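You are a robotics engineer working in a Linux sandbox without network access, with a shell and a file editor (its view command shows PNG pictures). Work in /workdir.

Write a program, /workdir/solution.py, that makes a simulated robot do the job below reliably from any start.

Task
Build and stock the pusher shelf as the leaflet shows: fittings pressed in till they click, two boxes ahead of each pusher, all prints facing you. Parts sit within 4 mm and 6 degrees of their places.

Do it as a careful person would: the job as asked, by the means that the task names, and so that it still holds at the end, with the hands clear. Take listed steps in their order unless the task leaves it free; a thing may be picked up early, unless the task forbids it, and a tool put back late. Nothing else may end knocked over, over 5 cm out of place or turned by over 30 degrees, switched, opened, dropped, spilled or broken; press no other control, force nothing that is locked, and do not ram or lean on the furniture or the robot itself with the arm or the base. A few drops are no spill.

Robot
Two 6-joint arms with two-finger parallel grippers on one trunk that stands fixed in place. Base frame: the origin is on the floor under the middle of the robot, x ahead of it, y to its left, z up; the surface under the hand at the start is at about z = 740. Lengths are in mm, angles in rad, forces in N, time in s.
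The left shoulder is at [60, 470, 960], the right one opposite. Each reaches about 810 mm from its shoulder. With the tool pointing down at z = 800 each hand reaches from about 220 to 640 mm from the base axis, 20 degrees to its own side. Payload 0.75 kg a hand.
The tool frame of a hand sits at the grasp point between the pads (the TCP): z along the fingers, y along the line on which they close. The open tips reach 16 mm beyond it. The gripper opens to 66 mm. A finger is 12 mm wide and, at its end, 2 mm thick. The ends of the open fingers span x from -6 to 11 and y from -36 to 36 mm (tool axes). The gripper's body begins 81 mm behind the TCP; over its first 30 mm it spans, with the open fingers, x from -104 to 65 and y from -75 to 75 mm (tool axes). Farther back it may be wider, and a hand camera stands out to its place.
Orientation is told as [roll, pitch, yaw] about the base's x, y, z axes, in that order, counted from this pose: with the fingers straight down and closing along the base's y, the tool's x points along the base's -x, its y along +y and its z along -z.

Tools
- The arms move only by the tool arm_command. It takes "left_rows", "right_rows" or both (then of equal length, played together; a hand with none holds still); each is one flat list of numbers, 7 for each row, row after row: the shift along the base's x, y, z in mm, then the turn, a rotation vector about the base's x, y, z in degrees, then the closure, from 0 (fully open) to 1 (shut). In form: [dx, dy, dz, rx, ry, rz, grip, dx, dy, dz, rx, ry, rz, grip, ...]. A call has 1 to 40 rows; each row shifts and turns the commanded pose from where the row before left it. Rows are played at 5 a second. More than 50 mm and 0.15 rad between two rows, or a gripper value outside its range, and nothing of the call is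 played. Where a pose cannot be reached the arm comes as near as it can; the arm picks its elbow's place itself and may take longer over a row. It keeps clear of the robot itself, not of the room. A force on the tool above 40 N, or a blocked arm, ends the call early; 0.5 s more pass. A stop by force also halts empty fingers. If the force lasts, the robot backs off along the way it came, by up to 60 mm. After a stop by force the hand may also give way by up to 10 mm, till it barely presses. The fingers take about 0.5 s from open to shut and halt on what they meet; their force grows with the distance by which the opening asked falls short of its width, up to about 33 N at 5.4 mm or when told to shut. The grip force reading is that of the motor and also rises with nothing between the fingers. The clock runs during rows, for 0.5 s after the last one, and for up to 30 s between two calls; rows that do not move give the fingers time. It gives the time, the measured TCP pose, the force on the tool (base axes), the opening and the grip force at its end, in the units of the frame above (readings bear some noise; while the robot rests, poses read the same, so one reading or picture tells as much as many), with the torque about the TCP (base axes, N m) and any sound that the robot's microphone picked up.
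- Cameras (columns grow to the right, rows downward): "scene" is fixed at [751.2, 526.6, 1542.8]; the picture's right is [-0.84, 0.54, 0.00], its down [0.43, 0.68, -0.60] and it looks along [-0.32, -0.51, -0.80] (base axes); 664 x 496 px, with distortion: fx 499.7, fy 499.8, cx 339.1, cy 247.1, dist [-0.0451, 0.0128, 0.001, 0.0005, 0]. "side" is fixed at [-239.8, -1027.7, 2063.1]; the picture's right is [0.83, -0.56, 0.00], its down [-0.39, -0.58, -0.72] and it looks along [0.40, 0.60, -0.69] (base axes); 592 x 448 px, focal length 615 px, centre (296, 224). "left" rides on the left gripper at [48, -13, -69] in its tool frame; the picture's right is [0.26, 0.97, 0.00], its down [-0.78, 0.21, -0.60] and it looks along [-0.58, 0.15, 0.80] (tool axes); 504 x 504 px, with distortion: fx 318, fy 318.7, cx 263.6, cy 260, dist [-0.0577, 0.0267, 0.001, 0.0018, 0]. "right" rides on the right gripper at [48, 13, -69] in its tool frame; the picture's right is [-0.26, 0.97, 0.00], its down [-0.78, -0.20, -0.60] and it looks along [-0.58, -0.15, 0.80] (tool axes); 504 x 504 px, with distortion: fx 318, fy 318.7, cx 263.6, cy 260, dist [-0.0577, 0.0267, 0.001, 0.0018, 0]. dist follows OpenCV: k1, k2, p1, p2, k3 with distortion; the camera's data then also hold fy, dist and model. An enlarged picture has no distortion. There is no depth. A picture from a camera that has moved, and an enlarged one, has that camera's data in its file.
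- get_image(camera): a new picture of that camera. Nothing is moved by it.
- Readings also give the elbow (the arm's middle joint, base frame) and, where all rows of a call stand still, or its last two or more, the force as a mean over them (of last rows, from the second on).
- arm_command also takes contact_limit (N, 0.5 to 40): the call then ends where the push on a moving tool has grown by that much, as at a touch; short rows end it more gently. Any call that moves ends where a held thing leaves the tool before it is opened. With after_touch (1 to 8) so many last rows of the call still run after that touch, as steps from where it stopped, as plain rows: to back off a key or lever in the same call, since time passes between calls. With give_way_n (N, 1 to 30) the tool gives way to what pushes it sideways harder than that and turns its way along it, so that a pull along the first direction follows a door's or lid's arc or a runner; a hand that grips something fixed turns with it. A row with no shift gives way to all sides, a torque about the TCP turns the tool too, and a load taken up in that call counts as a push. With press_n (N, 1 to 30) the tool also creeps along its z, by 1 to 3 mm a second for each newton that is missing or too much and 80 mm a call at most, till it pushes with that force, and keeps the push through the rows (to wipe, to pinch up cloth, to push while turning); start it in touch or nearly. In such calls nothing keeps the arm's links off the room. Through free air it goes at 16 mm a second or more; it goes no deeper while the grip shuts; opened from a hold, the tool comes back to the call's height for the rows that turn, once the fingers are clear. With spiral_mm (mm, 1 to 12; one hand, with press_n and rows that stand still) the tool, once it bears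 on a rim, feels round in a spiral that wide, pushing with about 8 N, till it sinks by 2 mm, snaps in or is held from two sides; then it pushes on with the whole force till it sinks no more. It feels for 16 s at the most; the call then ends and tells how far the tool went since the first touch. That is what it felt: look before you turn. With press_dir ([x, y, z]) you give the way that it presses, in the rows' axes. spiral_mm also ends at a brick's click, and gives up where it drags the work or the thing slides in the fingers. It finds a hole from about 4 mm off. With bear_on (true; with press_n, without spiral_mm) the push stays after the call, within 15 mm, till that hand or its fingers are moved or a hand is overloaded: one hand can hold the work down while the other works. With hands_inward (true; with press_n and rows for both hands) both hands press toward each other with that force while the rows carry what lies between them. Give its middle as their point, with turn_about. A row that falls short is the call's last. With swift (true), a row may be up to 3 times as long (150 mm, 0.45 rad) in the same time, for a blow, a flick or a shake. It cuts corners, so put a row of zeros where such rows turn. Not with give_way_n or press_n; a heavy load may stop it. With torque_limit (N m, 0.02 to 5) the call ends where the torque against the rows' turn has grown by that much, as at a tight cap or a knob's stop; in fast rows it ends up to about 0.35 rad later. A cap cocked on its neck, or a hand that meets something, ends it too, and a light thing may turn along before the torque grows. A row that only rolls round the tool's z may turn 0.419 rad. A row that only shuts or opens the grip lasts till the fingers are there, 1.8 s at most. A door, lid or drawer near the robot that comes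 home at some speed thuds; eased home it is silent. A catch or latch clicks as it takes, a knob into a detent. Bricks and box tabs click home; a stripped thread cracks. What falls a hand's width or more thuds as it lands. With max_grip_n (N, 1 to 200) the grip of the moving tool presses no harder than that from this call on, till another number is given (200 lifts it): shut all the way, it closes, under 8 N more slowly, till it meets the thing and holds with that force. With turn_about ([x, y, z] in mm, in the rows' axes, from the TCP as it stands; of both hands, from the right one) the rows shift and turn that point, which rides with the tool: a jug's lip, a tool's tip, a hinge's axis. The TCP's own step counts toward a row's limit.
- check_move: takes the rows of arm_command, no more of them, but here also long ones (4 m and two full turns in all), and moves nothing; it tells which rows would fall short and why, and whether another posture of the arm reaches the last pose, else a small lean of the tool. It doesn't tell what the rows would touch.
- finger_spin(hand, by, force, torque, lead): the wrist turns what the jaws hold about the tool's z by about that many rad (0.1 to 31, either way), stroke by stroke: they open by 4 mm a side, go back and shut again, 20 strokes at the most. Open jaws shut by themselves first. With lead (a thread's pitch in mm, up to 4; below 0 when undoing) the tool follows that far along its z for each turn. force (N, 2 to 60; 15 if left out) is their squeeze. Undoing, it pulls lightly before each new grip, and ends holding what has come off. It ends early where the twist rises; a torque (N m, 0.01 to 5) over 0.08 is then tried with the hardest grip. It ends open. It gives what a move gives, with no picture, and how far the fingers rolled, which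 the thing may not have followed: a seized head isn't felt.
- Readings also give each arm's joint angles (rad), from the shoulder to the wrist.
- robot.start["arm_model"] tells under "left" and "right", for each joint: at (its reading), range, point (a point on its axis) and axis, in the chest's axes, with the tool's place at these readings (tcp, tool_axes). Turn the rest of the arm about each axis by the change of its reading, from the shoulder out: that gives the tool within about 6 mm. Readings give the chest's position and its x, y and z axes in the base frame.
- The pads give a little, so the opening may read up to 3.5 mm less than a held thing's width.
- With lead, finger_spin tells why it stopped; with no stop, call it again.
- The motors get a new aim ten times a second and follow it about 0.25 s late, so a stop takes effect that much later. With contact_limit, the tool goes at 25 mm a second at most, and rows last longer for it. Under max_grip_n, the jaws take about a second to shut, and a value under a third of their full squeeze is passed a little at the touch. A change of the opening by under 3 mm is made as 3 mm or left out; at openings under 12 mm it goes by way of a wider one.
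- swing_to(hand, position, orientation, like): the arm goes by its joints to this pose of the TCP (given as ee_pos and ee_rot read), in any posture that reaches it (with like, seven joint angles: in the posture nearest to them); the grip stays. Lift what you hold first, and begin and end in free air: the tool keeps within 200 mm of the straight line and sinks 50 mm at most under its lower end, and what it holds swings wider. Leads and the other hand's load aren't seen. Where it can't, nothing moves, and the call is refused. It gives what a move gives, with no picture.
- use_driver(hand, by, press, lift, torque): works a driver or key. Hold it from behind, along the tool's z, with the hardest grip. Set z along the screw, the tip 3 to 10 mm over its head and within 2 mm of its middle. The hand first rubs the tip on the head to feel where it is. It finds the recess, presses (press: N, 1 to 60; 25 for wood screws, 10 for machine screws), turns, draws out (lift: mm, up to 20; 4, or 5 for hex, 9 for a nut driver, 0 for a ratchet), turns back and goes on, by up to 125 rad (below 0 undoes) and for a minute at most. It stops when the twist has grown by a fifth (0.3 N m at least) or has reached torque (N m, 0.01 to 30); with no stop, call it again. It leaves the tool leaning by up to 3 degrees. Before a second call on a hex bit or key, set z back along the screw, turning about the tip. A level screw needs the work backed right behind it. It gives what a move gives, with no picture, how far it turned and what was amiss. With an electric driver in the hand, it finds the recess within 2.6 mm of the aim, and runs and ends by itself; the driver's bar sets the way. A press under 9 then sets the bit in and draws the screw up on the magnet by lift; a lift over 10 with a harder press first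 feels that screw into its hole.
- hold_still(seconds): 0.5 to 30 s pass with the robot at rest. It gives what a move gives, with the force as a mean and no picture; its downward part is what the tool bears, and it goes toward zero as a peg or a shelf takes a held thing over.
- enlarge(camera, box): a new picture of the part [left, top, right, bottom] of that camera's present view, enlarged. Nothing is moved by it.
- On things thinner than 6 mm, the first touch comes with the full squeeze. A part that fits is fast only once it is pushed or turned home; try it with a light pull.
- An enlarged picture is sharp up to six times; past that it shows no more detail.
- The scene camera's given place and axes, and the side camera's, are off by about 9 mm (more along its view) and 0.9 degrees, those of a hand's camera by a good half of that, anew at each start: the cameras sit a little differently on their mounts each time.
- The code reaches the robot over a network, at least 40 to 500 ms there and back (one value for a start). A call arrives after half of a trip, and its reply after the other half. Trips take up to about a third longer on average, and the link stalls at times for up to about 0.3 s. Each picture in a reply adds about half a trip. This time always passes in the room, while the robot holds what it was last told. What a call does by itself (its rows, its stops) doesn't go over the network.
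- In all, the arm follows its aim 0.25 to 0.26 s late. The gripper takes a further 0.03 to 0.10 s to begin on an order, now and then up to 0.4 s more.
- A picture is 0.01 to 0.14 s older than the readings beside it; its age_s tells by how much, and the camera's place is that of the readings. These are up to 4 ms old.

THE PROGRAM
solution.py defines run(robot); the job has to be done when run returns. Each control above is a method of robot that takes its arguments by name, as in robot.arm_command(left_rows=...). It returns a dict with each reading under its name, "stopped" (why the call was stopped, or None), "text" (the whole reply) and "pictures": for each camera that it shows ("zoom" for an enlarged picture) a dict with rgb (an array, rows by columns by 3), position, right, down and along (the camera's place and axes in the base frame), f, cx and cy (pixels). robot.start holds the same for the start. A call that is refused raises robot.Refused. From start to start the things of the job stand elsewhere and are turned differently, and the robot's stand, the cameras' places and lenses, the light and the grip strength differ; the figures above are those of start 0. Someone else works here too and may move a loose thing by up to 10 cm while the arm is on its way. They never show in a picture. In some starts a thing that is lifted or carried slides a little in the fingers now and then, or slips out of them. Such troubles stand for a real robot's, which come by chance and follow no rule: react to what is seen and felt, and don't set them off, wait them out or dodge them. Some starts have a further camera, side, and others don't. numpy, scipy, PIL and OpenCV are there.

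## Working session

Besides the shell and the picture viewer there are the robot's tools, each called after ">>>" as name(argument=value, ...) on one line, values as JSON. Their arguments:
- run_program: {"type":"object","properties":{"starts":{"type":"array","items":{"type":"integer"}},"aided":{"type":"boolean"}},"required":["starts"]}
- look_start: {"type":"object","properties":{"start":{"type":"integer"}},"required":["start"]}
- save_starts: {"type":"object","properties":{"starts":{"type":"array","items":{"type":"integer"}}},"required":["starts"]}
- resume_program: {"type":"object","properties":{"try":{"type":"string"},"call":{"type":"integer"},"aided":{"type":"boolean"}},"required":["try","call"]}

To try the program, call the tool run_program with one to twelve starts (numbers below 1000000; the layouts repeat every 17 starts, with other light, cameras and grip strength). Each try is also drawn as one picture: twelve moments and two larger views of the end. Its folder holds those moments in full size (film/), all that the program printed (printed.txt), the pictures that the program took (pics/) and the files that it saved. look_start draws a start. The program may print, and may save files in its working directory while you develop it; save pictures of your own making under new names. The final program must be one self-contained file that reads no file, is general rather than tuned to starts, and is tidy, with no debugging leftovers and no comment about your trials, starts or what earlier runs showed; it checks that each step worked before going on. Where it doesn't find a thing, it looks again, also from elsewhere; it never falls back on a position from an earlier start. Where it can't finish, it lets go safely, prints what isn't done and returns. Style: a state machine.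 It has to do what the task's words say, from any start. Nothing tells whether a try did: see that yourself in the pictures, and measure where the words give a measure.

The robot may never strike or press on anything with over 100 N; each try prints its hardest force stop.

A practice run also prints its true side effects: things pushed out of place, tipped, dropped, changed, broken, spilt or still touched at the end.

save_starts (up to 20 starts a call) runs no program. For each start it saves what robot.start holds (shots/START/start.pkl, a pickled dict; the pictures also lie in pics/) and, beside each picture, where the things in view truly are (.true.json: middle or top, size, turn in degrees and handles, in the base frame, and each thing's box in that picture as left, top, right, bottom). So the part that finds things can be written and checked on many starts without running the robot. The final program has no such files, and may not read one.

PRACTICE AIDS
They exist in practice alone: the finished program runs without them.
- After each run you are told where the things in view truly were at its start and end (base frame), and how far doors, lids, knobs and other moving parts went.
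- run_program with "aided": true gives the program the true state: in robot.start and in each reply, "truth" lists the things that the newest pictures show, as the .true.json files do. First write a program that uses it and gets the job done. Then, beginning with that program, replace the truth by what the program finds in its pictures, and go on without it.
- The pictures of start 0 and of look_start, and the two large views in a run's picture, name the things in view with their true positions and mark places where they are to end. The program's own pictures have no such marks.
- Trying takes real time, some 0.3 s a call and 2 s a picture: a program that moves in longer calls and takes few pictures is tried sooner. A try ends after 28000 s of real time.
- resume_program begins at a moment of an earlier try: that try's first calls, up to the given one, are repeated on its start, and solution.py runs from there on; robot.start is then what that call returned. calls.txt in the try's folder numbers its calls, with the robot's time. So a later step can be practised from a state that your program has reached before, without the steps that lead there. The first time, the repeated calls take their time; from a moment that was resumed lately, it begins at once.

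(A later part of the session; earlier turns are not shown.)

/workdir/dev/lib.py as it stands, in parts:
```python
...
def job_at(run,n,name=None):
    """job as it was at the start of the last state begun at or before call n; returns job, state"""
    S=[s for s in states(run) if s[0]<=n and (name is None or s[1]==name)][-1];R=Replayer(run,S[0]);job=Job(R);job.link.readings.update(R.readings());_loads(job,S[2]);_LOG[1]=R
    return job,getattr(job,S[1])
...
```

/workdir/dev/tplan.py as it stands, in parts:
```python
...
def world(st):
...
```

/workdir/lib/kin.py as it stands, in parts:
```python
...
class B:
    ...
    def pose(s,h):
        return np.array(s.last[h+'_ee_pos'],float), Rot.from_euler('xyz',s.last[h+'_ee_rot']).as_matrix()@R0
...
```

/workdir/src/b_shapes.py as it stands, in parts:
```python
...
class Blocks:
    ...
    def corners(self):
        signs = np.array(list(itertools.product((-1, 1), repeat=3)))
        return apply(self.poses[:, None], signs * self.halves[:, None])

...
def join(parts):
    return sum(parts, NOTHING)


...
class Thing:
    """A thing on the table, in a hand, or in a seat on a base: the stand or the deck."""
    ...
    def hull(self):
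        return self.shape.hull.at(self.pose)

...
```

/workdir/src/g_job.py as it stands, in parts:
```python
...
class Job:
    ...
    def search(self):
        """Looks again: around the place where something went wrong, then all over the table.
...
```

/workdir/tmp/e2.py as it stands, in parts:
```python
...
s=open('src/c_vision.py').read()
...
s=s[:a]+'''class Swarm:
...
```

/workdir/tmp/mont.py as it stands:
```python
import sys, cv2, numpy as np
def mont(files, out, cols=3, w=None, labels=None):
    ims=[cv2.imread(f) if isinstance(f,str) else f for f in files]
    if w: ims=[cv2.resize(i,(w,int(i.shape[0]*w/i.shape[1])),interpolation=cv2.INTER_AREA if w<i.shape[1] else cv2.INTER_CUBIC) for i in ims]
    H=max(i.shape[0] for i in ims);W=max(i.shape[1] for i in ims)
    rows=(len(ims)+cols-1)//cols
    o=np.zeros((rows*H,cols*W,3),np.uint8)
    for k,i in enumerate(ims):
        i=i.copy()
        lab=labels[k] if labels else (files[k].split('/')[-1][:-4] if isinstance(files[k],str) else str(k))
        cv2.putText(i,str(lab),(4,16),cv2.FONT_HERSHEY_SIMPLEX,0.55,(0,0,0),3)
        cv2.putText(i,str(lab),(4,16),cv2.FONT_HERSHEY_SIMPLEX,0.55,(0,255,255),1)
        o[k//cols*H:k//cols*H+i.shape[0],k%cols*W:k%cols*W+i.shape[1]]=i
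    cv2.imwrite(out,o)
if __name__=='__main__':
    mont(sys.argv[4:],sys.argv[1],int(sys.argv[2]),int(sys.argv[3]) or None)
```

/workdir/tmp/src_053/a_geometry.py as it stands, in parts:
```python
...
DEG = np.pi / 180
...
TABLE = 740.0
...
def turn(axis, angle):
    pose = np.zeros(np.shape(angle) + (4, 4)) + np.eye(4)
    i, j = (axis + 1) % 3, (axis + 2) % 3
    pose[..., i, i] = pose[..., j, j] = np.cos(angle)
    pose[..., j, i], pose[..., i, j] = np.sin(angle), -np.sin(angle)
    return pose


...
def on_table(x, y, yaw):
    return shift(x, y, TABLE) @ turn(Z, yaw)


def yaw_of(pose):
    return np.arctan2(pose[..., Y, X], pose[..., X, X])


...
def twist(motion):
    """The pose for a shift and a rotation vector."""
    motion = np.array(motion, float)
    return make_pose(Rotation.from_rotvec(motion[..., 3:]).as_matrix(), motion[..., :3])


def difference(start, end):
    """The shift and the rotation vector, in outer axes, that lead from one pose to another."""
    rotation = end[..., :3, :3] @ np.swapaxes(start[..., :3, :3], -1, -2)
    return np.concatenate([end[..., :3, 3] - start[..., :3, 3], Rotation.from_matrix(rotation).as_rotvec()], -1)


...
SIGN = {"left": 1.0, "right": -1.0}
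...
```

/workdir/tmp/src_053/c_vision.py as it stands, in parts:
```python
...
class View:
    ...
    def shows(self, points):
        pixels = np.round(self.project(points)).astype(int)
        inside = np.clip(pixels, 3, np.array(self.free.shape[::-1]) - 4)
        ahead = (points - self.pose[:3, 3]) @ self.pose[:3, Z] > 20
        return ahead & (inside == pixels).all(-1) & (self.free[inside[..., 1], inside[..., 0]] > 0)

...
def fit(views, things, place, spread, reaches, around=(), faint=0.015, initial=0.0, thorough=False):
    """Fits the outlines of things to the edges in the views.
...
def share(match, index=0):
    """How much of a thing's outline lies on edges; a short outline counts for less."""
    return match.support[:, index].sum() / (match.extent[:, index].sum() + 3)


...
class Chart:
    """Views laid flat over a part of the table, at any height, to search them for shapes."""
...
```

View /workdir/tmp/a.png

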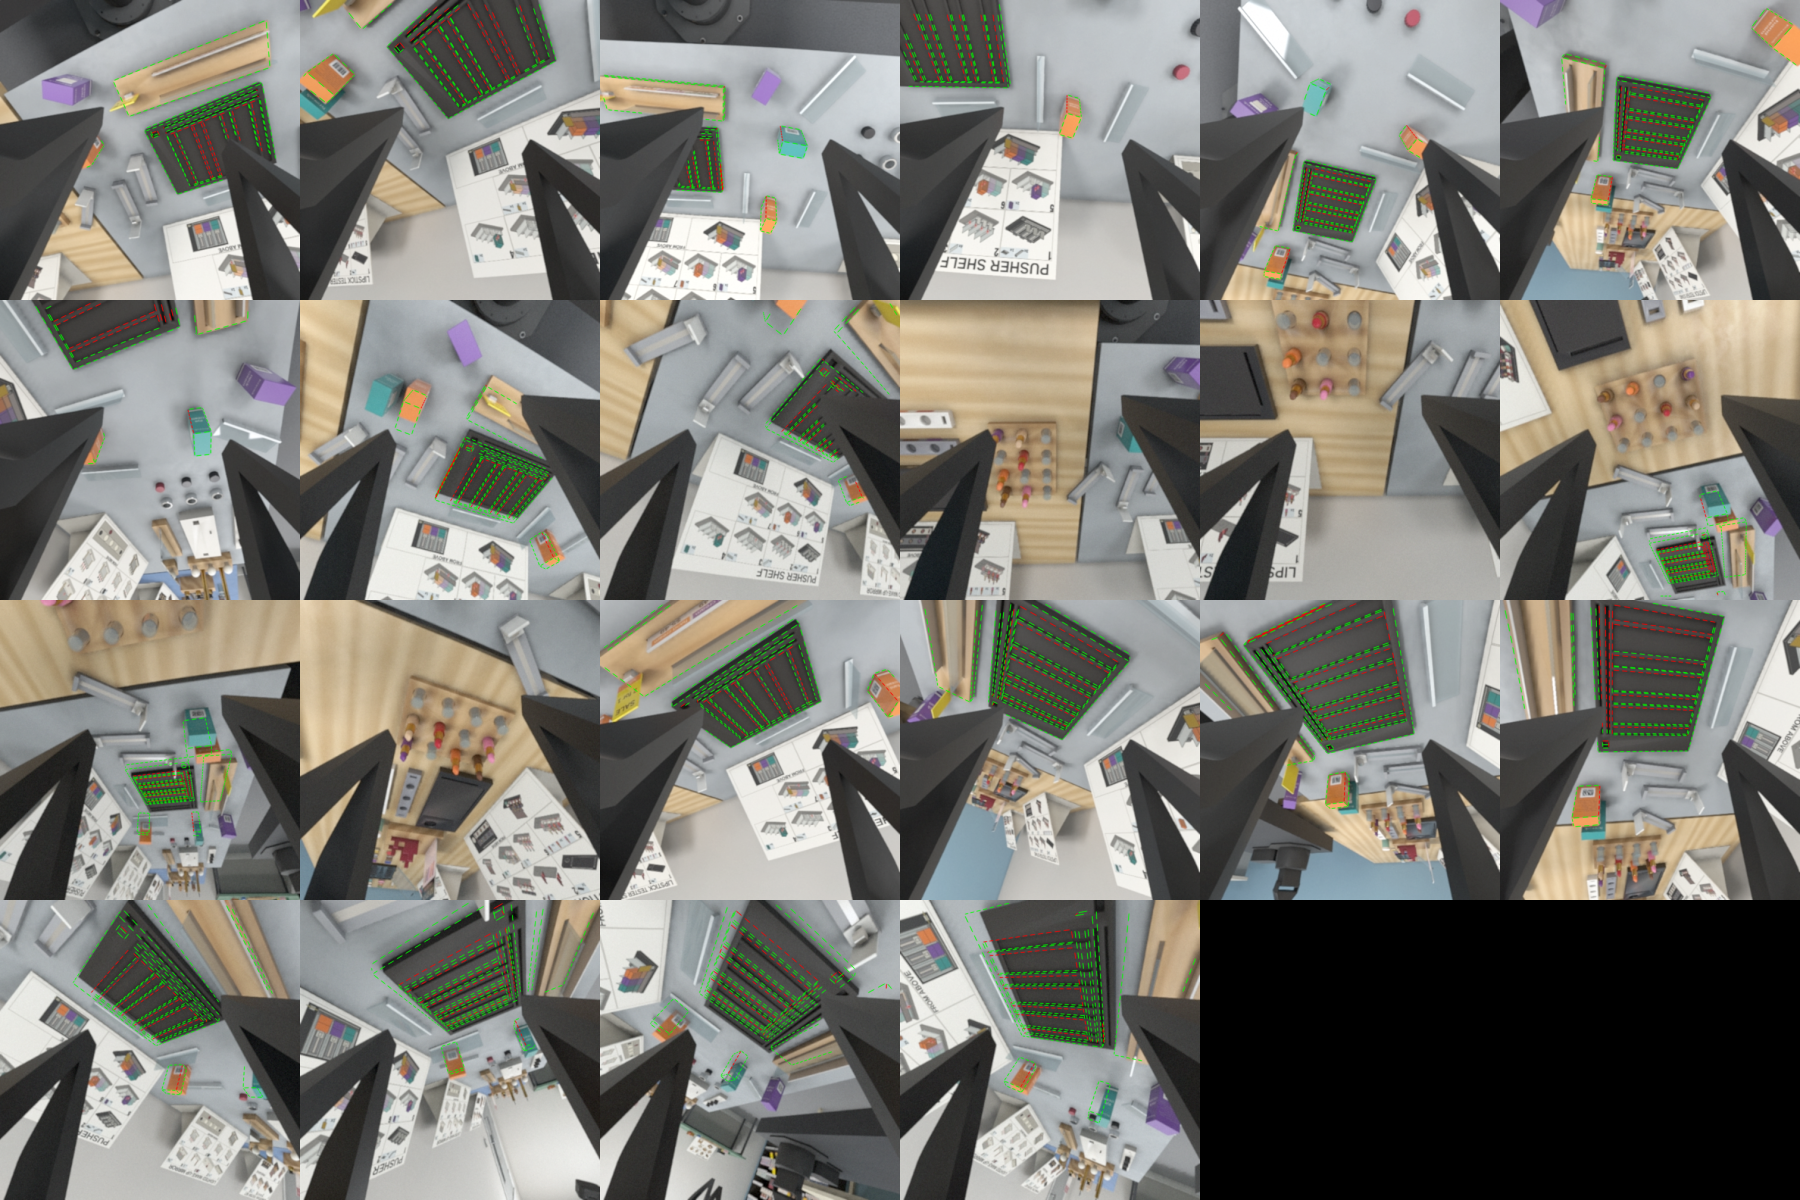

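```bash
cd /workdir; grep -n "^def \|^class " src/c_vision.py; sed -n '/^def calibration/,$p' src/c_vision.py; sed -n '/^def fit(/,/^def best_views/p' src/c_vision.py; cat dev/tsurvey.py
```

```text
5:def sample(image, pixels):
10:class View:
93:def best_change(values, slopes, offsets, belief, blur, weights, reach, starts):
112:def fit(views, things, place, spread, reaches, around=(), faint=0.015, initial=0.0, thorough=False):
158:def share(match, index=0):
163:def hues(image):
178:class Chart:
248:def slid(pose, values):
253:def settle(views, thing, around=(), reaches=(7, 4, 3)):
271:class FingerEdges:
292:def moved_mount(mount, values):
297:def calibrate_mount(arm, widths):
309:def calibration(arms, views, things, leeway):
333:def sight_deck(views):
351:def calibrate_on_deck(arms, sightings):
378:def best_views(views, thing, count=4):
385:def likeness(views, thing):
409:def merit_of(views, thing, around=()):
415:def turned_about(thing):
421:def candidates(chart, kind, rests, count):
429:def polished(views, thing):
436:def unexplained_edges(view, things):
449:class Swarm:
516:def read_prints(views, box, around):
def calibration(arms, views, things, leeway):
    """The unknowns of a calibration: the things, the joints' offsets and what is left of the cameras' error."""
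    offsets = np.array([arm.offsets for arm in arms.values()])
    mounts, starts = [arm.mount for arm in arms.values()], [thing.pose for thing in things]
    owners = np.array([list(arms).index(view.side) for view in views])
    joints = np.array([view.joints for view in views])
    spread = np.concatenate([np.tile(np.array([25, 25, 0.08]) * leeway, len(things)),
                             np.tile([0.03 * leeway] * 6 + [0.2] * 3 + [0.006] * 3, len(arms)),
                             np.tile([0.5] * 3 + [0.002] * 3, len(views))])

    def place(values):
        slides, errors, own = np.split(values, np.cumsum([3 * len(things), 12 * len(arms)]))
        for thing, start, slide in zip(things, starts, slides.reshape(-1, 3)):
            thing.pose = slid(start, slide)
        cameras = np.zeros((len(views), 4, 4))
        for k, (arm, error) in enumerate(zip(arms.values(), errors.reshape(-1, 12))):
            arm.offsets, arm.mount = offsets[k] + error[:6], moved_mount(mounts[k], error[6:])
            cameras[owners == k] = tool_pose(arm.side, joints[owners == k] + arm.offsets) @ arm.mount
        for view, pose in zip(views, cameras @ twist(own.reshape(-1, 6))):
            view.pose = pose

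    return place, spread


def sight_deck(views):
    """Where the deck seems to be in each view that shows it; the views need not be calibrated."""
    sightings = {}
    for view in (view for view in views if view.shows(np.array([[540.0, 0.0, TABLE]]))[0]):
        least = 0.55
        for pose, quarter in itertools.product(Chart([view], (330, -300), (800, 320)).search("slab", np.eye(4), 2), (0, 1)):
            start = pose @ turn(Z, quarter * np.pi / 2)
            slab = Thing("slab", start)

            def place(values):
                slab.pose = start @ twist(values)

            found = share(fit([view], [slab], place, [25, 25, 20, 0.05, 0.05, 0.05], (30, 20, 12, 8, 5, 3), faint=0.05))
            if found > least and view.shows(slab.hull.corners()[0, 1::2]).sum() > 2:
                least, sightings[view] = found, slab.pose
    return sightings


def calibrate_on_deck(arms, sightings):
    """Calibrates the joints, given where the deck seems to be in each of several views; gives the deck."""
    poses = np.array(list(sightings.values()))
    askew = yaw_of(poses)[:, None] - yaw_of(poses)
    apart = norm(poses[:, None, :2, 3] - poses[:, :2, 3]) + 150 * abs(np.sin(askew))
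    middle = apart.sum(1).argmin()
    slab = Thing("slab", on_table(*poses[middle, :2, 3], yaw_of(poses[middle])))
    corners = slab.shape.hull.corners()[0, 1::2]
    seen = {view: view.project(apply(pose @ turn(Z, np.pi * (np.cos(angle) < 0)), corners))
            for view, pose, angle, off in zip(sightings, poses, askew[middle], apart[middle]) if off < 130}
    views = list(seen)
    place, spread = calibration(arms, views, [slab], 1.0)

    def errors(values, scale):
        place(values * spread)
        misses = np.array([(view.project(apply(slab.pose, corners)) - pixels).ravel() / 2 for view, pixels in seen.items()])
        return np.concatenate([values, (misses / np.hypot(1, norm(misses) / scale)[:, None]).ravel()])

    values = np.zeros(len(spread))
    for scale in (25, 10, 5):
        values = least_squares(errors, values, args=[scale], max_nfev=6).x
    place(values * spread)
    fit(views, [slab], *calibration(arms, views, [slab], 0.7), (12, 8, 5), faint=0.05)
    decks = [Thing("deck", slab.pose @ turn(Z, flip)) for flip in (0, np.pi)]
    return max(decks, key=lambda deck: share(settle(views, deck, reaches=(3, 3))))


def best_views(views, thing, count=4):
    """The views that show most of a thing, from nearest."""
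    corners = thing.hull.corners().reshape(-1, 3)
    merit = np.array([view.shows(corners).mean() ** 2 / norm(corners.mean(0) - view.pose[:3, 3]) for view in views])
    return [views[i] for i in np.argsort(-merit)[:count] if merit[i] > 0]


def likeness(views, thing):
    """How well the light and dark of a thing, and the green tint of a clear one, agree with the views."""
    sums, tints = np.zeros(3), []
    for view in views:
        corners = view.project(thing.hull.corners().reshape(-1, 3))
        cell = max(1.0, 1.5 * view.focal[0] / norm(thing.pose[:3, 3] - view.pose[:3, 3]))
        low = np.maximum(corners.min(0) - 8 * cell, 0)
        high = np.maximum(np.minimum(corners.max(0) + 8 * cell, view.free.shape[::-1]), low + 2 * cell)
        pixels = np.dstack(np.meshgrid(*(np.arange(a, b, cell) for a, b in zip(low, high))))
        _, drawn = (thing.parts + TABLE_TOP).trace(view.pose[:3, 3], view.rays(pixels.reshape(-1, 2)))
        seen, free = sample(view.image, pixels), sample(view.free, pixels)
        inside = np.zeros_like(free)
        cv2.fillConvexPoly(inside, cv2.convexHull(((corners - low) / cell).astype(np.int32)), 1)
        inside = cv2.dilate(inside, np.ones((7, 7))) * cv2.erode(free, np.ones((5, 5))) > 0
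        drawn, seen = np.log(drawn.reshape(seen.shape)), np.log(seen + 20)
        tinted, greenness = (drawn @ [-2, 1, 1] > 0.03) & (thing.parts.looks[-1, 3] < 1), seen @ [-2, 1, 1]
        if min((inside & tinted).sum(), (inside & ~tinted).sum()) > 100:
            tints.append(np.median(greenness[inside & tinted]) - np.median(greenness[inside & ~tinted]))
        drawn, seen = (np.tanh(8 * (cv2.GaussianBlur(image, (0, 0), 0.8) - cv2.GaussianBlur(image, (0, 0), 3)))[inside]
                       for image in (drawn, seen))
        sums += [(drawn * seen).sum(), (drawn * drawn).sum(), (seen * seen).sum()]
    return sums[0] / np.sqrt((sums[1] + 5) * (sums[2] + 5)) + 8 * np.clip(tints or 0, -0.05, 0.05).mean()


def merit_of(views, thing, around=()):
    """Fits a thing to its best views, and tells how likely it is to be there."""
    views = best_views(views, thing)
    return share(settle(views, thing, around)) * (0.5 + likeness(views, thing))


def turned_about(thing):
    """The same thing the other way round, with its main block in the same place."""
    pivot = shift(*thing.parts.poses[0, :3, 3])
    return Thing(thing.kind, pivot @ turn(Z, np.pi) @ invert(pivot) @ thing.pose)


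def candidates(chart, kind, rests, count):
    """Fitted guesses at where things of a kind lie, each with its merit."""
    things = [Thing(kind, pose) for rest in rests for pose in chart.search(kind, rest, count)]
    if kind not in (*BOX_LOOKS, "stand"):
        things += [turned_about(thing) for thing in things]
    return [(merit_of(chart.views, thing), thing) for thing in things]


def polished(views, thing):
    """The best fit among the poses that a long thing is easily mistaken in."""
    rivals = [Thing(thing.kind, thing.pose @ shift(*(slide * thing.shape.length))) for slide in (0, -10, 10, -22, 22)]
    best = max(rivals, key=lambda rival: merit_of(views, rival))
    return max((best, turned_about(best)), key=lambda rival: merit_of(views, rival))


def unexplained_edges(view, things):
    """The edges in a view, at half its size, less those that the known things account for."""
    free = view.without([thing for thing in things if thing.kind == "leaflet"]).free
    edges = Chart.edges(cv2.pyrDown(view.image).astype(np.float32)) * cv2.erode(free, np.ones((5, 5)))[::2, ::2]
    scene, known = join([thing.parts for thing in things]) + TABLE_TOP, np.zeros(edges.shape + (2,), np.float32)
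    for thing in things:
        for start, end in zip(*view.project(apply(thing.pose, thing.outline(view, scene)[:2])) / 2):
            normal = -complex(*unit(end - start)) ** 2
            cv2.line(known, start.round().astype(int), end.round().astype(int), (normal.real, normal.imag), 3)
    edges *= 1 - (np.exp(1j * np.angle(edges)) * (known @ [1, -1j])).real.clip(0, 1)
    return np.dstack([edges.real, edges.imag]).astype(np.float32)


class Swarm:
    """Finds a thing that has fallen and may lie anyhow: random poses are bred till they lie on unexplained edges."""

    BROOD = 40

    def __init__(self, views, kind, known, random):
        self.views, self.kind, self.shape, self.random = views, kind, SHAPES[kind], random
        self.pivot = self.shape.parts.poses[0]
        self.hull, self.solid = self.shape.hull.at(invert(self.pivot)), join([thing.hull for thing in known])
        self.corners = self.hull.corners().reshape(-1, 3)
        self.ends = apply(invert(self.pivot), self.shape.pieces(24))
        self.edges = [unexplained_edges(view, known) for view in views]
        self.tints = [cv2.blur(hues(view.image)[self.shape.hue].astype(np.float32), (25, 25)) for view in views]

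    def rate(self, poses, blur):
        """How well the outline lies on edges, and the body on its hue, at each pose of the pivot.

        A view counts for less where it shows the thing edge on, as a single line would then pass for all.
        """
        scores = tint = 0
        for view, edges, hue in zip(self.views, self.edges, self.tints):
            field = np.pad(np.tanh((1 + blur) * cv2.GaussianBlur(edges, (0, 0), blur))[1:-1, 1:-1], ((1, 1), (1, 1), (0, 0)))
            local = invert(view.pose) @ poses
            start, end = (view.pixels((points @ local[:, :3, :3].swapaxes(1, 2) + local[:, None, :3, 3]).astype(np.float32)) for points in self.ends)
            middles, ways = (start + end) / 2, (end - start) @ [1, 1j]
            spokes = (middles - middles.mean(1, keepdims=True)) @ [1, 1j]
            breadth = np.sqrt(abs((abs(spokes) ** 2).mean(1) - abs((spokes ** 2).mean(1))))
            aligned = -(sample(field, middles / 2) @ [1, -1j] * ways ** 2 / (abs(ways) ** 2 + 16)).real
            scores += aligned @ norm(self.ends[1] - self.ends[0]) * breadth / (breadth + 6)
            tint += sample(hue, middles).mean(1) / len(self.views)
        return scores * np.minimum(tint, 0.3 if self.shape.hue == "pale" else 0.45)

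    def lifted(self, poses, heights):
        """The poses raised, where need be, till the lowest corner is at these heights over the table."""
        lowest = (poses[:, Z, :3] @ self.corners.T).min(1) + poses[:, Z, 3]
        return shift(z=np.maximum(TABLE + heights - lowest, 0)) @ poses

    def scatter(self, centre, count):
        """Random poses about a place, most of them low and nearly as on the table."""
        random = self.random
        tilts = random.normal(0, (0, 0, 0, 1, 1, 0), (count, 6)) * random.choice([0.05, 0.15, 0.3, 0.8], (count, 1))
        rests = make_pose(random.choice(self.shape.rests, count)[:, :3, :3], np.zeros((count, 3)))
        poses = on_table(*random.normal(centre, 70, (count, 2)).T, random.uniform(0, 2 * np.pi, count)) @ twist(tilts) @ rests
        return self.lifted(poses, random.choice([0, 0, 0, 0, 14, 14, 28, 50, 82], count))

    def fittest(self, poses, scores, count):
        """The best of the poses that are not deep inside other things, no two of them alike."""
        poses = poses[np.argsort(-scores * np.clip(1.4 + self.hull.at(poses).gap(self.solid, 1) / 10, 0, 1))]
        marks = np.array([apply(pose, self.corners).ravel() for pose in poses])
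        return poses[~np.tril(cdist(marks, marks, "chebyshev") < 8, -1).any(1)][:count]

    def search(self, centre, count):
        """The likeliest things near a place."""
        random, length = self.random, self.shape.length
        flips = np.array([np.eye(4)] * 12 + [turn(axis, np.pi) for axis in (X, Y, Z)] + tipped(length.argmax(), 90, -90))
        batches = (self.scatter(centre, 20000) for _ in range(8))
        poses = np.concatenate([batch[np.argsort(-self.rate(batch, 2.5))[:100]] for batch in batches])
        for blur in np.geomspace(2.5, 0.7, 12):
            parents = np.repeat(poses, self.BROOD, 0)
            steps = random.normal(0, (*(2 + 6 * length), *(0.03 + 0.15 * length)), (len(parents), 6)) * random.uniform(0, blur, (len(parents), 1))
            brood = self.lifted(parents @ twist(steps) @ random.choice(flips, len(parents)), -2)
            brood[::self.BROOD] = poses
            scores = self.rate(brood, blur).reshape(len(poses), -1)
            poses = self.fittest(brood[np.arange(0, len(brood), self.BROOD) + scores.argmax(1)], scores.max(1), int(110 * blur ** 2))
        return [Thing(self.kind, pose @ invert(self.pivot)) for pose in poses[:count]]


def read_prints(views, box, around):
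    """Turns the pose of a box so that the jar is upright on its front; tells how sure that is."""
    x, z = np.meshgrid(np.arange(-21, 22, 2.0), np.arange(3, 80, 2.0))
    prints = {-1: (abs(x) < 12) & (z > 35) & (z < 64), 1: (abs(x) < 15) & (z > 6) & (z < 34)}
    scene = join([thing.parts for thing in (box, *around)])
    poses = [box.pose @ shift(z=41) @ flip @ shift(z=-41) for flip in (np.eye(4), *(turn(k, np.pi) for k in (X, Y, Z)))]
    scores = 0.25 * np.array([pose[Z, Z] > 0.9 for pose in poses])
    for view, (k, pose), face in itertools.product(views, enumerate(poses), prints):
        points = apply(pose, np.dstack([x, np.full_like(x, 14.0 * face), z]))
        rays = (points - view.pose[:3, 3]).reshape(-1, 3)
        facing = -face * unit(rays.mean(0)) @ pose[:3, Y]
        if facing > 0.15:
            seen = view.shows(points).ravel() & ((scene + view.others).trace(view.pose[:3, 3], unit(rays))[0] > norm(rays) - 2)
            if seen.mean() > 0.6:
                whiteness = view.colours(points).min(-1).ravel()[seen]
                agreement = np.nan_to_num(np.corrcoef(whiteness, prints[face].ravel()[seen])[0, 1])
                scores[k] += agreement * seen.mean() ** 2 * min(1.0, 700 * facing / norm(rays.mean(0)))
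    box.pose = poses[scores.argmax()]
    return scores.max() - np.sort(scores)[-2]
def fit(views, things, place, spread, reaches, around=(), faint=0.015, initial=0.0, thorough=False):
    """Fits the outlines of things to the edges in the views.

    place(values) sets the poses of things and views; spread tells how far from zero each value may be.
    A thorough fit tries many starts, and asks of an edge that it be about as strong as expected.
    The match gives, for each view and thing, the share of the outline that lies on edges, and its extent.
    """
    spread = np.array(spread, float)
    values = initial / spread
    for reach in reaches:
        place(values * spread)
        scene = join([thing.parts for thing in (*things, *around)]) + TABLE_TOP
        pairs = [(i, j, *thing.outline(view, scene + view.others)) for i, view in enumerate(views)
                 for j, thing in enumerate(things)]
        pairs = [pair for pair in pairs if len(pair[2])]
        support, extent = np.zeros((2, len(views), len(things)))
        if not pairs:
            return Match(support, extent)

        middles = [(start + end) / 2 for _, _, start, end, _ in pairs]

        def seen_at(trial):
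            place(trial * spread)
            cameras = [invert(view.pose) for view in views]
            return [apply(cameras[i] @ things[j].pose, points) for (i, j, *_), points in zip(pairs, middles)]

        nudged = [seen_at(values + 1e-3 * nudge) for nudge in np.eye(len(values))]
        found = []
        for k, ((i, j, start, end, step), points) in enumerate(zip(pairs, seen_at(values))):
            normal, offsets, strengths = views[i].edges_near(*views[i].project(apply(things[j].pose, [start, end])), step, reach)
            moved = views[i].pixels(np.array([trial[k] for trial in nudged])) - views[i].pixels(points)
            blur = np.hypot(0.6, 0.3 * views[i].focal[0] / points[:, Z])
            found.append(((moved * normal).sum(-1).T / 1e-3, offsets, strengths, blur, norm(step), np.full(len(step), i * len(things) + j)))
        slopes, offsets, strengths, blur, contrast, owner = map(np.concatenate, zip(*found))
        weights = np.minimum(0.25 + contrast, 1)
        belief, strict = (strengths ** 2 / (strengths ** 2 + least ** 2) for least in (faint, np.maximum(faint, 0.12 * contrast[:, None])))
        change = best_change(values, slopes, offsets, strict if thorough else belief, blur, weights, reach, 48 if thorough else 1)
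        values += change
    place(values * spread)
    errors = offsets - (slopes @ change)[:, None]
    on_edge = (belief * np.exp(-0.5 * (errors / (1.5 * blur[:, None])) ** 2)).max(1)
    np.add.at(support.ravel(), owner, weights * on_edge)
    np.add.at(extent.ravel(), owner, weights)
    return Match(support, extent)


def share(match, index=0):
    """How much of a thing's outline lies on edges; a short outline counts for less."""
    return match.support[:, index].sum() / (match.extent[:, index].sum() + 3)


def hues(image):
    """For each name of a colour, where the picture has it."""
    brightness = image.max(-1)
    greys = (image.min(-1) > 0.8 * brightness) & (brightness > 70) & (brightness < 250)
    grey = np.median(image[greys], 0) if greys.sum() > 500 else np.full(3, 180.0)
    hue, saturation, value = cv2.split(cv2.cvtColor((image / grey).astype(np.float32), cv2.COLOR_RGB2HSV))
    lit, warm = value > 0.3, (hue > 5) & (hue < 50)
    return {"dark": (value < 0.5) & (saturation < 0.3), "pale": (value > 0.5) & (saturation < 0.22),
            "wood": lit & warm & (hue > 22) & (saturation > 0.2) & (saturation < 0.62),
            "yellow": lit & (hue > 42) & (hue < 70) & (saturation > 0.5),
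            "orange": lit & warm & (hue < 34) & (saturation > 0.52),
            "teal": lit & (hue > 155) & (hue < 205) & (saturation > 0.3),
            "purple": lit & (hue > 245) & (hue < 305) & (saturation > 0.28)}


class Chart:
    """Views laid flat over a part of the table, at any height, to search them for shapes."""

    CELL, STOREY = 2.5, 4.5
    Eye = namedtuple("Eye", "pose focal shows")

    def __init__(self, views, low, high):
        self.views, self.layers = views, {}
        self.x, self.y = np.meshgrid(*(np.arange(a, b, self.CELL) for a, b in zip(low, high)))

    @staticmethod
    def edges(colours):
        """The edges in a picture, each as twice its angle in a complex number."""
        flat = np.log(colours + 20)
        flat -= cv2.GaussianBlur(flat, (0, 0), 2)
        slope = cv2.Sobel(flat, -1, 1, 0, scale=1 / 8) + 1j * cv2.Sobel(flat, -1, 0, 1, scale=1 / 8)
        power = (abs(slope) ** 2).sum(-1)
        return (slope ** 2).sum(-1) / (power + cv2.GaussianBlur(power, (0, 0), 1.5) + 0.02 ** 2)

    def layer(self, level, hue=None):
        """The mean over the views, at the height of a storey, of the edges or of where a hue is."""
        if (level, hue) not in self.layers:
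            points = np.dstack([self.x, self.y, np.full_like(self.x, TABLE + level * self.STOREY)])
            sums, total = 0, 0.1
            for view in self.views:
                rays = points - view.pose[:3, 3]
                weight = view.shows(points) * abs(rays[..., Z]) * 300.0 ** 2 / norm(rays) ** 3
                values = sample(hues(view.image)[hue].astype(np.float32), view.project(points)) if hue else self.edges(view.colours(points))
                sums, total = sums + weight * values, total + weight
            self.layers[level, hue] = (sums / total).astype(np.float32 if hue else np.complex64)
        return self.layers[level, hue]

    def stencil(self, thing):
        """The level edges of a thing that show from above: their middles, directions and weights."""
        found = []
        for x, y in itertools.product((-140, 140), repeat=2):
            eye = self.Eye(shift(x, y, TABLE + 400), [900.0], lambda points: np.ones(len(points), bool))
            start, end, step = thing.outline(eye, thing.parts + TABLE_TOP)
            start, end = apply(thing.pose, start), apply(thing.pose, end)
            level = abs(unit(end - start)[:, Z]) < 0.3
            found.append(((start + end)[level] / 2, np.where(abs(unit(end - start)[level, Y]) > 0.7, 1, -1),
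                          np.minimum(0.25 + norm(step[level]), 1)))
        return map(np.concatenate, zip(*found))

    def search(self, kind, rest, count):
        """The likeliest poses of a kind of thing that lies in a given way."""
        thing = Thing(kind, shift(z=TABLE) @ rest)
        points, signs, weights = self.stencil(thing)
        levels = np.round((points[:, Z] - TABLE) / self.STOREY).astype(int)
        radius = int(norm(points[:, :2]).max() / self.CELL) + 2
        yaws = np.linspace(0, 2 * np.pi, 4 * min(radius, 26), endpoint=False)
        best, best_yaw = np.zeros((2,) + self.x.shape, np.float32)
        for yaw in yaws:
            score = 0
            for level in (level for level in set(levels) if weights[levels == level].sum() > 0.06 * weights.sum()):
                here = levels == level
                cells = np.round(apply(turn(Z, yaw), points[here]) / self.CELL).astype(int) + radius
                kernel = np.zeros((2 * radius + 1,) * 2, np.float32)
                np.add.at(kernel, (cells[:, Y], cells[:, X]), (signs * weights)[here] / weights.sum())
                aligned = (self.layer(level) * np.complex64(np.exp(-2j * yaw))).real
                score = score + cv2.filter2D(np.ascontiguousarray(aligned), -1, kernel, borderType=cv2.BORDER_CONSTANT)
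            best_yaw[score > best] = yaw
            best = np.maximum(best, score)
        height, patch = (0.8 * (points[:, Z].max() - TABLE), radius - 8) if kind in BOX_LOOKS else (9, radius // 3)
        best *= np.clip(2 * cv2.blur(self.layer(round(height / self.STOREY), thing.shape.hue), (patch, patch)), 0, 1)
        rows, columns = np.nonzero((best == cv2.dilate(best, np.ones((7, 7)))) & (best > 0.04))
        return [on_table(self.x[cell], self.y[cell], best_yaw[cell]) @ rest
                for cell in sorted(zip(rows, columns), key=lambda cell: -best[cell])[:count]]


def slid(pose, values):
    """A pose shifted along the table and turned about the upright through its origin."""
    return make_pose(turn(Z, values[2])[:3, :3] @ pose[:3, :3], pose[:3, 3] + [*values[:2], 0])


def settle(views, thing, around=(), reaches=(7, 4, 3)):
    """Slides a thing on the table, or moves a propped one freely, until it fits the views, each of which may be a little off."""
    start, cameras = thing.pose, np.array([view.pose for view in views]).reshape(-1, 4, 4)
    pivot, length, free = thing.shape.parts.poses[0], thing.shape.length, thing.is_propped
    spread = [*(4 + 4 * length), *(0.06 + 0.1 * length)] if free else [6, 6, 0.12]

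    def place(values):
        own, errors = np.split(values, [len(spread)])
        thing.pose = start @ pivot @ twist(own) @ invert(pivot) if free else slid(start, own)
        for view, pose in zip(views, cameras @ shift(*errors.reshape(-1, 3).T)):
            view.pose = pose

    match = fit(views, [thing], place, spread + [0.7] * 3 * len(views), reaches, around)
    for view, pose in zip(views, cameras):
        view.pose = pose
    return match


class FingerEdges:
    """The outline of the fingers near their tips, which shows where the hand's camera sits."""

    parts, pose = NOTHING, np.eye(4)

    def __init__(self, widths):
        self.widths = widths

    def outline(self, view, scene):
        found = []
        for side in (1, -1):
            front, back, outer, front_root, back_root = (
                np.array([[8.2, 0, 16], [-1.4, -0.1, 16], [8.2, 2, 16], [14.1, 14.2, -13], [-14.6, 3.35, -21]])
                + [0, self.widths[view] / 2, 0]) * [1, side, 1]
            for start, end, marks in ((outer, front_root, np.linspace(0.05, 1, 6)), (back_root, back, np.linspace(0, 0.95, 6)),
                                      (back, front, np.linspace(0.15, 0.85, 4))):
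                points = start + marks[:, None] * (end - start)
                found.append((points[:-1], points[1:], np.full((len(marks) - 1, 3), float(side))))
        return [np.concatenate(column) for column in zip(*found)]


def moved_mount(mount, values):
    """A camera's mount shifted, and turned about the fingertips."""
    return shift(*TIP) @ twist(values) @ shift(*-TIP) @ mount


def calibrate_mount(arm, widths):
    """Finds the camera's place on the hand from views of the fingers at several widths."""
    nominal = arm.mount

    def place(values):
        arm.mount = moved_mount(nominal, values)
        for view in widths:
            view.pose, view.free[:] = arm.mount, 1

    return fit(list(widths), [FingerEdges(widths)], place, [4, 4, 4, 0.006, 0.006, 0.006], (50, 30, 20, 10, 6, 3, 3), faint=0.05)


def calibration(arms, views, things, leeway):
    """The unknowns of a calibration: the things, the joints' offsets and what is left of the cameras' error."""
    offsets = np.array([arm.offsets for arm in arms.values()])
    mounts, starts = [arm.mount for arm in arms.values()], [thing.pose for thing in things]
    owners = np.array([list(arms).index(view.side) for view in views])
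    joints = np.array([view.joints for view in views])
    spread = np.concatenate([np.tile(np.array([25, 25, 0.08]) * leeway, len(things)),
                             np.tile([0.03 * leeway] * 6 + [0.2] * 3 + [0.006] * 3, len(arms)),
                             np.tile([0.5] * 3 + [0.002] * 3, len(views))])

    def place(values):
        slides, errors, own = np.split(values, np.cumsum([3 * len(things), 12 * len(arms)]))
        for thing, start, slide in zip(things, starts, slides.reshape(-1, 3)):
            thing.pose = slid(start, slide)
        cameras = np.zeros((len(views), 4, 4))
        for k, (arm, error) in enumerate(zip(arms.values(), errors.reshape(-1, 12))):
            arm.offsets, arm.mount = offsets[k] + error[:6], moved_mount(mounts[k], error[6:])
            cameras[owners == k] = tool_pose(arm.side, joints[owners == k] + arm.offsets) @ arm.mount
        for view, pose in zip(views, cameras @ twist(own.reshape(-1, 6))):
            view.pose = pose

    return place, spread


def sight_deck(views):
    """Where the deck seems to be in each view that shows it; the views need not be calibrated."""
    sightings = {}
    for view in (view for view in views if view.shows(np.array([[540.0, 0.0, TABLE]]))[0]):
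        least = 0.55
        for pose, quarter in itertools.product(Chart([view], (330, -300), (800, 320)).search("slab", np.eye(4), 2), (0, 1)):
            start = pose @ turn(Z, quarter * np.pi / 2)
            slab = Thing("slab", start)

            def place(values):
                slab.pose = start @ twist(values)

            found = share(fit([view], [slab], place, [25, 25, 20, 0.05, 0.05, 0.05], (30, 20, 12, 8, 5, 3), faint=0.05))
            if found > least and view.shows(slab.hull.corners()[0, 1::2]).sum() > 2:
                least, sightings[view] = found, slab.pose
    return sightings


def calibrate_on_deck(arms, sightings):
    """Calibrates the joints, given where the deck seems to be in each of several views; gives the deck."""
    poses = np.array(list(sightings.values()))
    askew = yaw_of(poses)[:, None] - yaw_of(poses)
    apart = norm(poses[:, None, :2, 3] - poses[:, :2, 3]) + 150 * abs(np.sin(askew))
    middle = apart.sum(1).argmin()
    slab = Thing("slab", on_table(*poses[middle, :2, 3], yaw_of(poses[middle])))
    corners = slab.shape.hull.corners()[0, 1::2]
    seen = {view: view.project(apply(pose @ turn(Z, np.pi * (np.cos(angle) < 0)), corners))
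            for view, pose, angle, off in zip(sightings, poses, askew[middle], apart[middle]) if off < 130}
    views = list(seen)
    place, spread = calibration(arms, views, [slab], 1.0)

    def errors(values, scale):
        place(values * spread)
        misses = np.array([(view.project(apply(slab.pose, corners)) - pixels).ravel() / 2 for view, pixels in seen.items()])
        return np.concatenate([values, (misses / np.hypot(1, norm(misses) / scale)[:, None]).ravel()])

    values = np.zeros(len(spread))
    for scale in (25, 10, 5):
        values = least_squares(errors, values, args=[scale], max_nfev=6).x
    place(values * spread)
    fit(views, [slab], *calibration(arms, views, [slab], 0.7), (12, 8, 5), faint=0.05)
    decks = [Thing("deck", slab.pose @ turn(Z, flip)) for flip in (0, np.pi)]
    return max(decks, key=lambda deck: share(settle(views, deck, reaches=(3, 3))))


def best_views(views, thing, count=4):
exec(open('/workdir/dev/lib.py').read())
import os
for run in sys.argv[1:]:
    job,st=job_at(run,14,'survey');t0=time.time();G={}
    mo=candidates
    def candidates(chart,kind,rests,count):
        r=mo(chart,kind,rests,count);G.setdefault(kind,r);return r
    try: r=st().__name__
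    except (Trouble,StopIteration) as e: r='TROUBLE '+str(e)
    candidates=mo
    w=job.world;print(run,r,dict(job.missing()),'unread',len(job.unread),'%.0fs'%(time.time()-t0),' '.join('%s:%s'%(k[:2],','.join('%d'%(100*m) for m in sorted([m for m,t in G[k] if t in w.things or 1],reverse=True)[:4])) for k in G if k in('stand',*BOX_LOOKS)),flush=True)
```

```bash
cd /workdir; export OMP_NUM_THREADS=1 OPENBLAS_NUM_THREADS=1; cat > dev/tcal.py <<'EOF'
exec(open('/workdir/dev/lib.py').read())
class Done(Exception): pass
for run in sys.argv[1:]:
    run=os.path.basename(run);job,st=job_at(run,14,'survey');t0=time.time();inner=calibrate_on_deck;got={}
    def calibrate_on_deck(arms,s): got['s']=s;got['d']=dict((v,difference(np.eye(4),p)) for v,p in s.items());return inner(arms,s)
    rc=job.eyes.recalibrate
    def recal(views):
        rc(views);raise Done(views)
    job.eyes.recalibrate=recal
    try: st()
    except Done as e:
        V=e.args[0];d=job.world.deck
        sh={s:share(fit([v for v in V if v.side==s],[d],lambda x:0,[1.0],(3,))) for s in SIGN}
        print(run,'sightings',Counter(v.side[0] for v in got['s']).most_common(),' '.join('%s %.2f'%(s[0],x) for s,x in sh.items()),'%.0fs'%(time.time()-t0),flush=True)
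        if len(sys.argv)==2:
            for v,p in got['s'].items(): print(V.index(v),v.side,p[:3,3],yaw_of(p)/DEG)
    except (Trouble,StopIteration) as e: print(run,e)
    calibrate_on_deck=inner
EOF
python3 dev/tcal.py 053_start103; (python3 dev/tcal.py runs/053* > tmp/c1.txt & python3 dev/tcal.py runs/050* > tmp/c2.txt; wait); cat tmp/c1.txt tmp/c2.txt
```

```text
053_start103 sightings [('l', 4), ('r', 1)] l 0.78 r 0.32 7s
0 left [520.7 120.  736.8] 89.96361151111287
1 left [517.6 132.4 731.9] -91.70713165132419
14 left [512.8 115.3 741.2] 88.8004777297261
15 left [482.6 191.  759.8] 86.33162323957089
18 right [532.  111.  739.3] -89.05457945159674
053_start100 sightings [('l', 6), ('r', 5)] l 0.71 r 0.79 8s
053_start101 sightings [('l', 8), ('r', 5)] l 0.82 r 0.63 9s
053_start102 sightings [('l', 7), ('r', 7)] l 0.77 r 0.83 9s
053_start103 sightings [('l', 4), ('r', 1)] l 0.78 r 0.32 7s
053_start104 sightings [('l', 7), ('r', 5)] l 0.75 r 0.81 9s
053_start105 sightings [('r', 8), ('l', 3)] l 0.77 r 0.83 9s
053_start106 sightings [('r', 7), ('l', 4)] l 0.45 r 0.76 9s
053_start95 sightings [('l', 6), ('r', 4)] l 0.78 r 0.80 9s
053_start96 sightings [('l', 7), ('r', 6)] l 0.70 r 0.80 9s
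053_start97 sightings [('l', 6), ('r', 5)] l 0.60 r 0.65 8s
053_start98 sightings [('r', 7), ('l', 5)] l 0.80 r 0.81 9s
053_start99 sightings [('l', 6), ('r', 6)] l 0.65 r 0.76 8s
050_start66 sightings [('r', 8), ('l', 5)] l 0.77 r 0.80 9s
050_start67 sightings [('l', 7), ('r', 6)] l 0.79 r 0.65 8s
050_start68 sightings [('l', 7), ('r', 7)] l 0.79 r 0.80 9s
050_start69 sightings [('l', 6), ('r', 3)] l 0.83 r 0.65 8s
050_start70 sightings [('l', 7), ('r', 7)] l 0.65 r 0.81 10s
050_start71 sightings [('r', 7), ('l', 4)] l 0.69 r 0.79 9s
050_start73 sightings [('l', 7), ('r', 6)] l 0.77 r 0.78 9s
050_start74 sightings [('l', 8), ('r', 4)] l 0.78 r 0.65 9s
050_start76 sightings [('l', 8), ('r', 7)] l 0.77 r 0.80 10s
050_start77 sightings [('r', 7), ('l', 6)] l 0.75 r 0.77 9s
050_start78 sightings [('l', 6), ('r', 5)] l 0.77 r 0.75 8s
050_start81 sightings [('l', 8), ('r', 6)] l 0.82 r 0.78 9s
```

```bash
cd /workdir; export OMP_NUM_THREADS=1 OPENBLAS_NUM_THREADS=1; cat > tmp/q.py <<'EOF'
exec(open('/workdir/dev/lib.py').read())
class Done(Exception): pass
job,st=job_at(sys.argv[1],14,'survey');V=[];sd=sight_deck
def sight_deck(views): V.extend(views);return sd(views)
def calibrate_on_deck(a,s): raise Done(s)
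try: st()
except Done as e: S=e.args[0]
hint=list(S.values())[0];hint=on_table(*hint[:2,3],yaw_of(hint))
for i,view in enumerate(V):
    if not view.shows(np.array([[540.0, 0.0, TABLE]]))[0] and i<14: continue
    out=[]
    for start in [p@turn(Z,q*np.pi/2) for p in Chart([view], (330, -300), (800, 320)).search("slab", np.eye(4), 2) for q in (0,1)]+[hint]:
        slab=Thing('slab',start)
        def place(values): slab.pose = start @ twist(values)
        f=share(fit([view], [slab], place, [25, 25, 20, 0.05, 0.05, 0.05], (30, 20, 12, 8, 5, 3), faint=0.05))
        out.append('%.2f/%d(%d,%d)'%(f,view.shows(slab.hull.corners()[0, 1::2]).sum(),*slab.pose[:2,3]))
    print(i,view.side,view.shows(np.array([[540.0, 0.0, TABLE]]))[0],view in S,*out)
EOF
python3 tmp/q.py 053_start103; python3 tmp/q.py 053_start106
```

```text
0 left True True 0.61/3(520,120) 0.37/3(489,133) 0.61/3(520,120) 0.58/3(540,133) 0.61/3(520,120)
1 left True True 0.64/3(517,132) 0.67/2(475,146) 0.00/3(516,48) 0.00/3(494,37) 0.29/3(516,123)
4 left True False 0.00/4(487,129) 0.00/4(473,135) 0.43/4(533,180) 0.00/4(488,132) 0.00/4(492,118)
5 left True False 0.00/4(493,127) 0.51/4(493,157) 0.00/4(495,127) 0.00/4(516,138) 0.00/4(497,123)
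7 right True False 0.36/3(517,111) 0.00/3(504,136) 0.37/3(517,112) 0.00/3(503,89) 0.00/3(520,116)
8 right True False 0.45/3(550,76) 0.00/3(523,120) 0.00/3(515,41) 0.00/3(495,18) 0.00/3(515,122)
11 right True False 0.00/4(510,119) 0.00/4(494,109) 0.35/4(512,42) 0.00/4(493,36) 0.00/4(511,128)
12 right True False 0.00/4(504,121) 0.38/4(492,73) 0.00/4(504,123) 0.00/4(476,148) 0.00/4(505,131)
14 left True True 0.54/4(538,141) 0.00/4(556,128) 0.77/4(512,115) 0.35/3(500,140) 0.77/4(512,115)
15 left True True 0.00/3(467,151) 0.72/3(482,190) 0.46/3(542,162) 0.49/2(515,159) 0.32/3(516,112)
16 left True False 0.43/2(531,107) 0.00/4(520,88) 0.43/3(530,134) 0.48/3(541,131) 0.00/3(507,115)
17 left True False 0.41/4(555,146) 0.66/2(525,145) 0.57/2(478,145) 0.88/1(486,164) 0.00/4(515,123)
18 right True True 0.86/2(509,110) 0.48/3(492,139) 0.58/4(558,136) 0.59/4(532,111) 0.67/3(516,110)
19 right True False 0.87/2(498,116) 0.00/3(482,103) 0.37/3(499,87) 0.55/2(486,61) 0.87/2(498,116)
20 right True False 0.87/2(501,115) 0.46/2(502,85) 0.00/3(473,152) 0.60/2(490,90) 0.87/2(501,115)
21 right False False 0.70/3(515,115) 0.33/4(490,127) 0.47/4(558,139) 0.39/4(527,139) 0.00/3(521,127)
0 left True False 0.00/4(581,-94) 0.00/4(590,-82) 0.44/4(561,-29) 0.53/4(577,-49) 0.00/4(583,-96)
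1 left True False 0.00/3(565,-72) 0.36/3(518,-53) 0.49/4(523,-28) 0.45/3(568,-70) 0.00/3(575,-87)
4 left True False 0.00/4(540,-77) 0.53/4(569,-27) 0.52/4(498,-13) 0.46/4(555,-14) 0.42/4(568,-25)
5 left True False 0.00/4(548,-81) 0.40/4(499,-33) 0.54/3(572,-41) 0.00/4(550,-78) 0.39/3(551,-26)
7 right True True 0.80/3(575,-76) 0.38/3(583,-82) 0.60/3(552,-93) 0.34/3(539,-134) 0.80/3(575,-76)
8 right True True 0.40/4(573,-84) 0.64/3(516,-107) 0.64/4(577,-84) 0.49/3(527,-72) 0.39/4(575,-84)
11 right True True 0.52/4(499,-133) 0.42/4(507,-181) 0.49/4(584,-127) 0.65/4(558,-145) 0.49/4(564,-127)
12 right True True 0.59/3(579,-115) 0.65/4(563,-119) 0.47/4(499,-114) 0.44/4(507,-167) 0.00/4(546,-77)
14 left True True 0.71/4(571,-71) 0.53/4(581,-57) 0.53/4(603,-44) 0.51/3(546,-24) 0.71/4(571,-71)
15 left True True 0.61/3(528,-56) 0.30/2(538,-33) 0.36/3(542,-41) 0.63/3(538,-3) 0.31/3(585,-65)
16 left True True 0.57/3(527,-59) 0.40/2(541,-37) 0.43/2(588,-75) 0.47/3(592,-58) 0.00/2(560,-93)
17 left True True 0.84/3(579,-75) 0.00/3(559,-67) 0.74/2(583,-37) 0.44/1(548,-33) 0.38/3(570,-86)
18 right True True 0.81/3(575,-73) 0.41/3(598,-61) 0.52/4(600,-99) 0.81/3(575,-73) 0.82/3(575,-73)
19 right True True 0.58/3(517,-111) 0.51/3(533,-174) 0.18/2(565,-115) 0.49/2(579,-137) 0.36/3(578,-102)
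20 right True False 0.63/2(531,-105) 0.45/2(551,-134) 0.00/2(559,-90) 0.53/2(570,-113) 0.00/2(562,-77)
21 right True True 0.79/4(573,-84) 0.50/3(543,-71) 0.79/4(573,-84) 0.64/3(523,-107) 0.88/4(567,-84)
```

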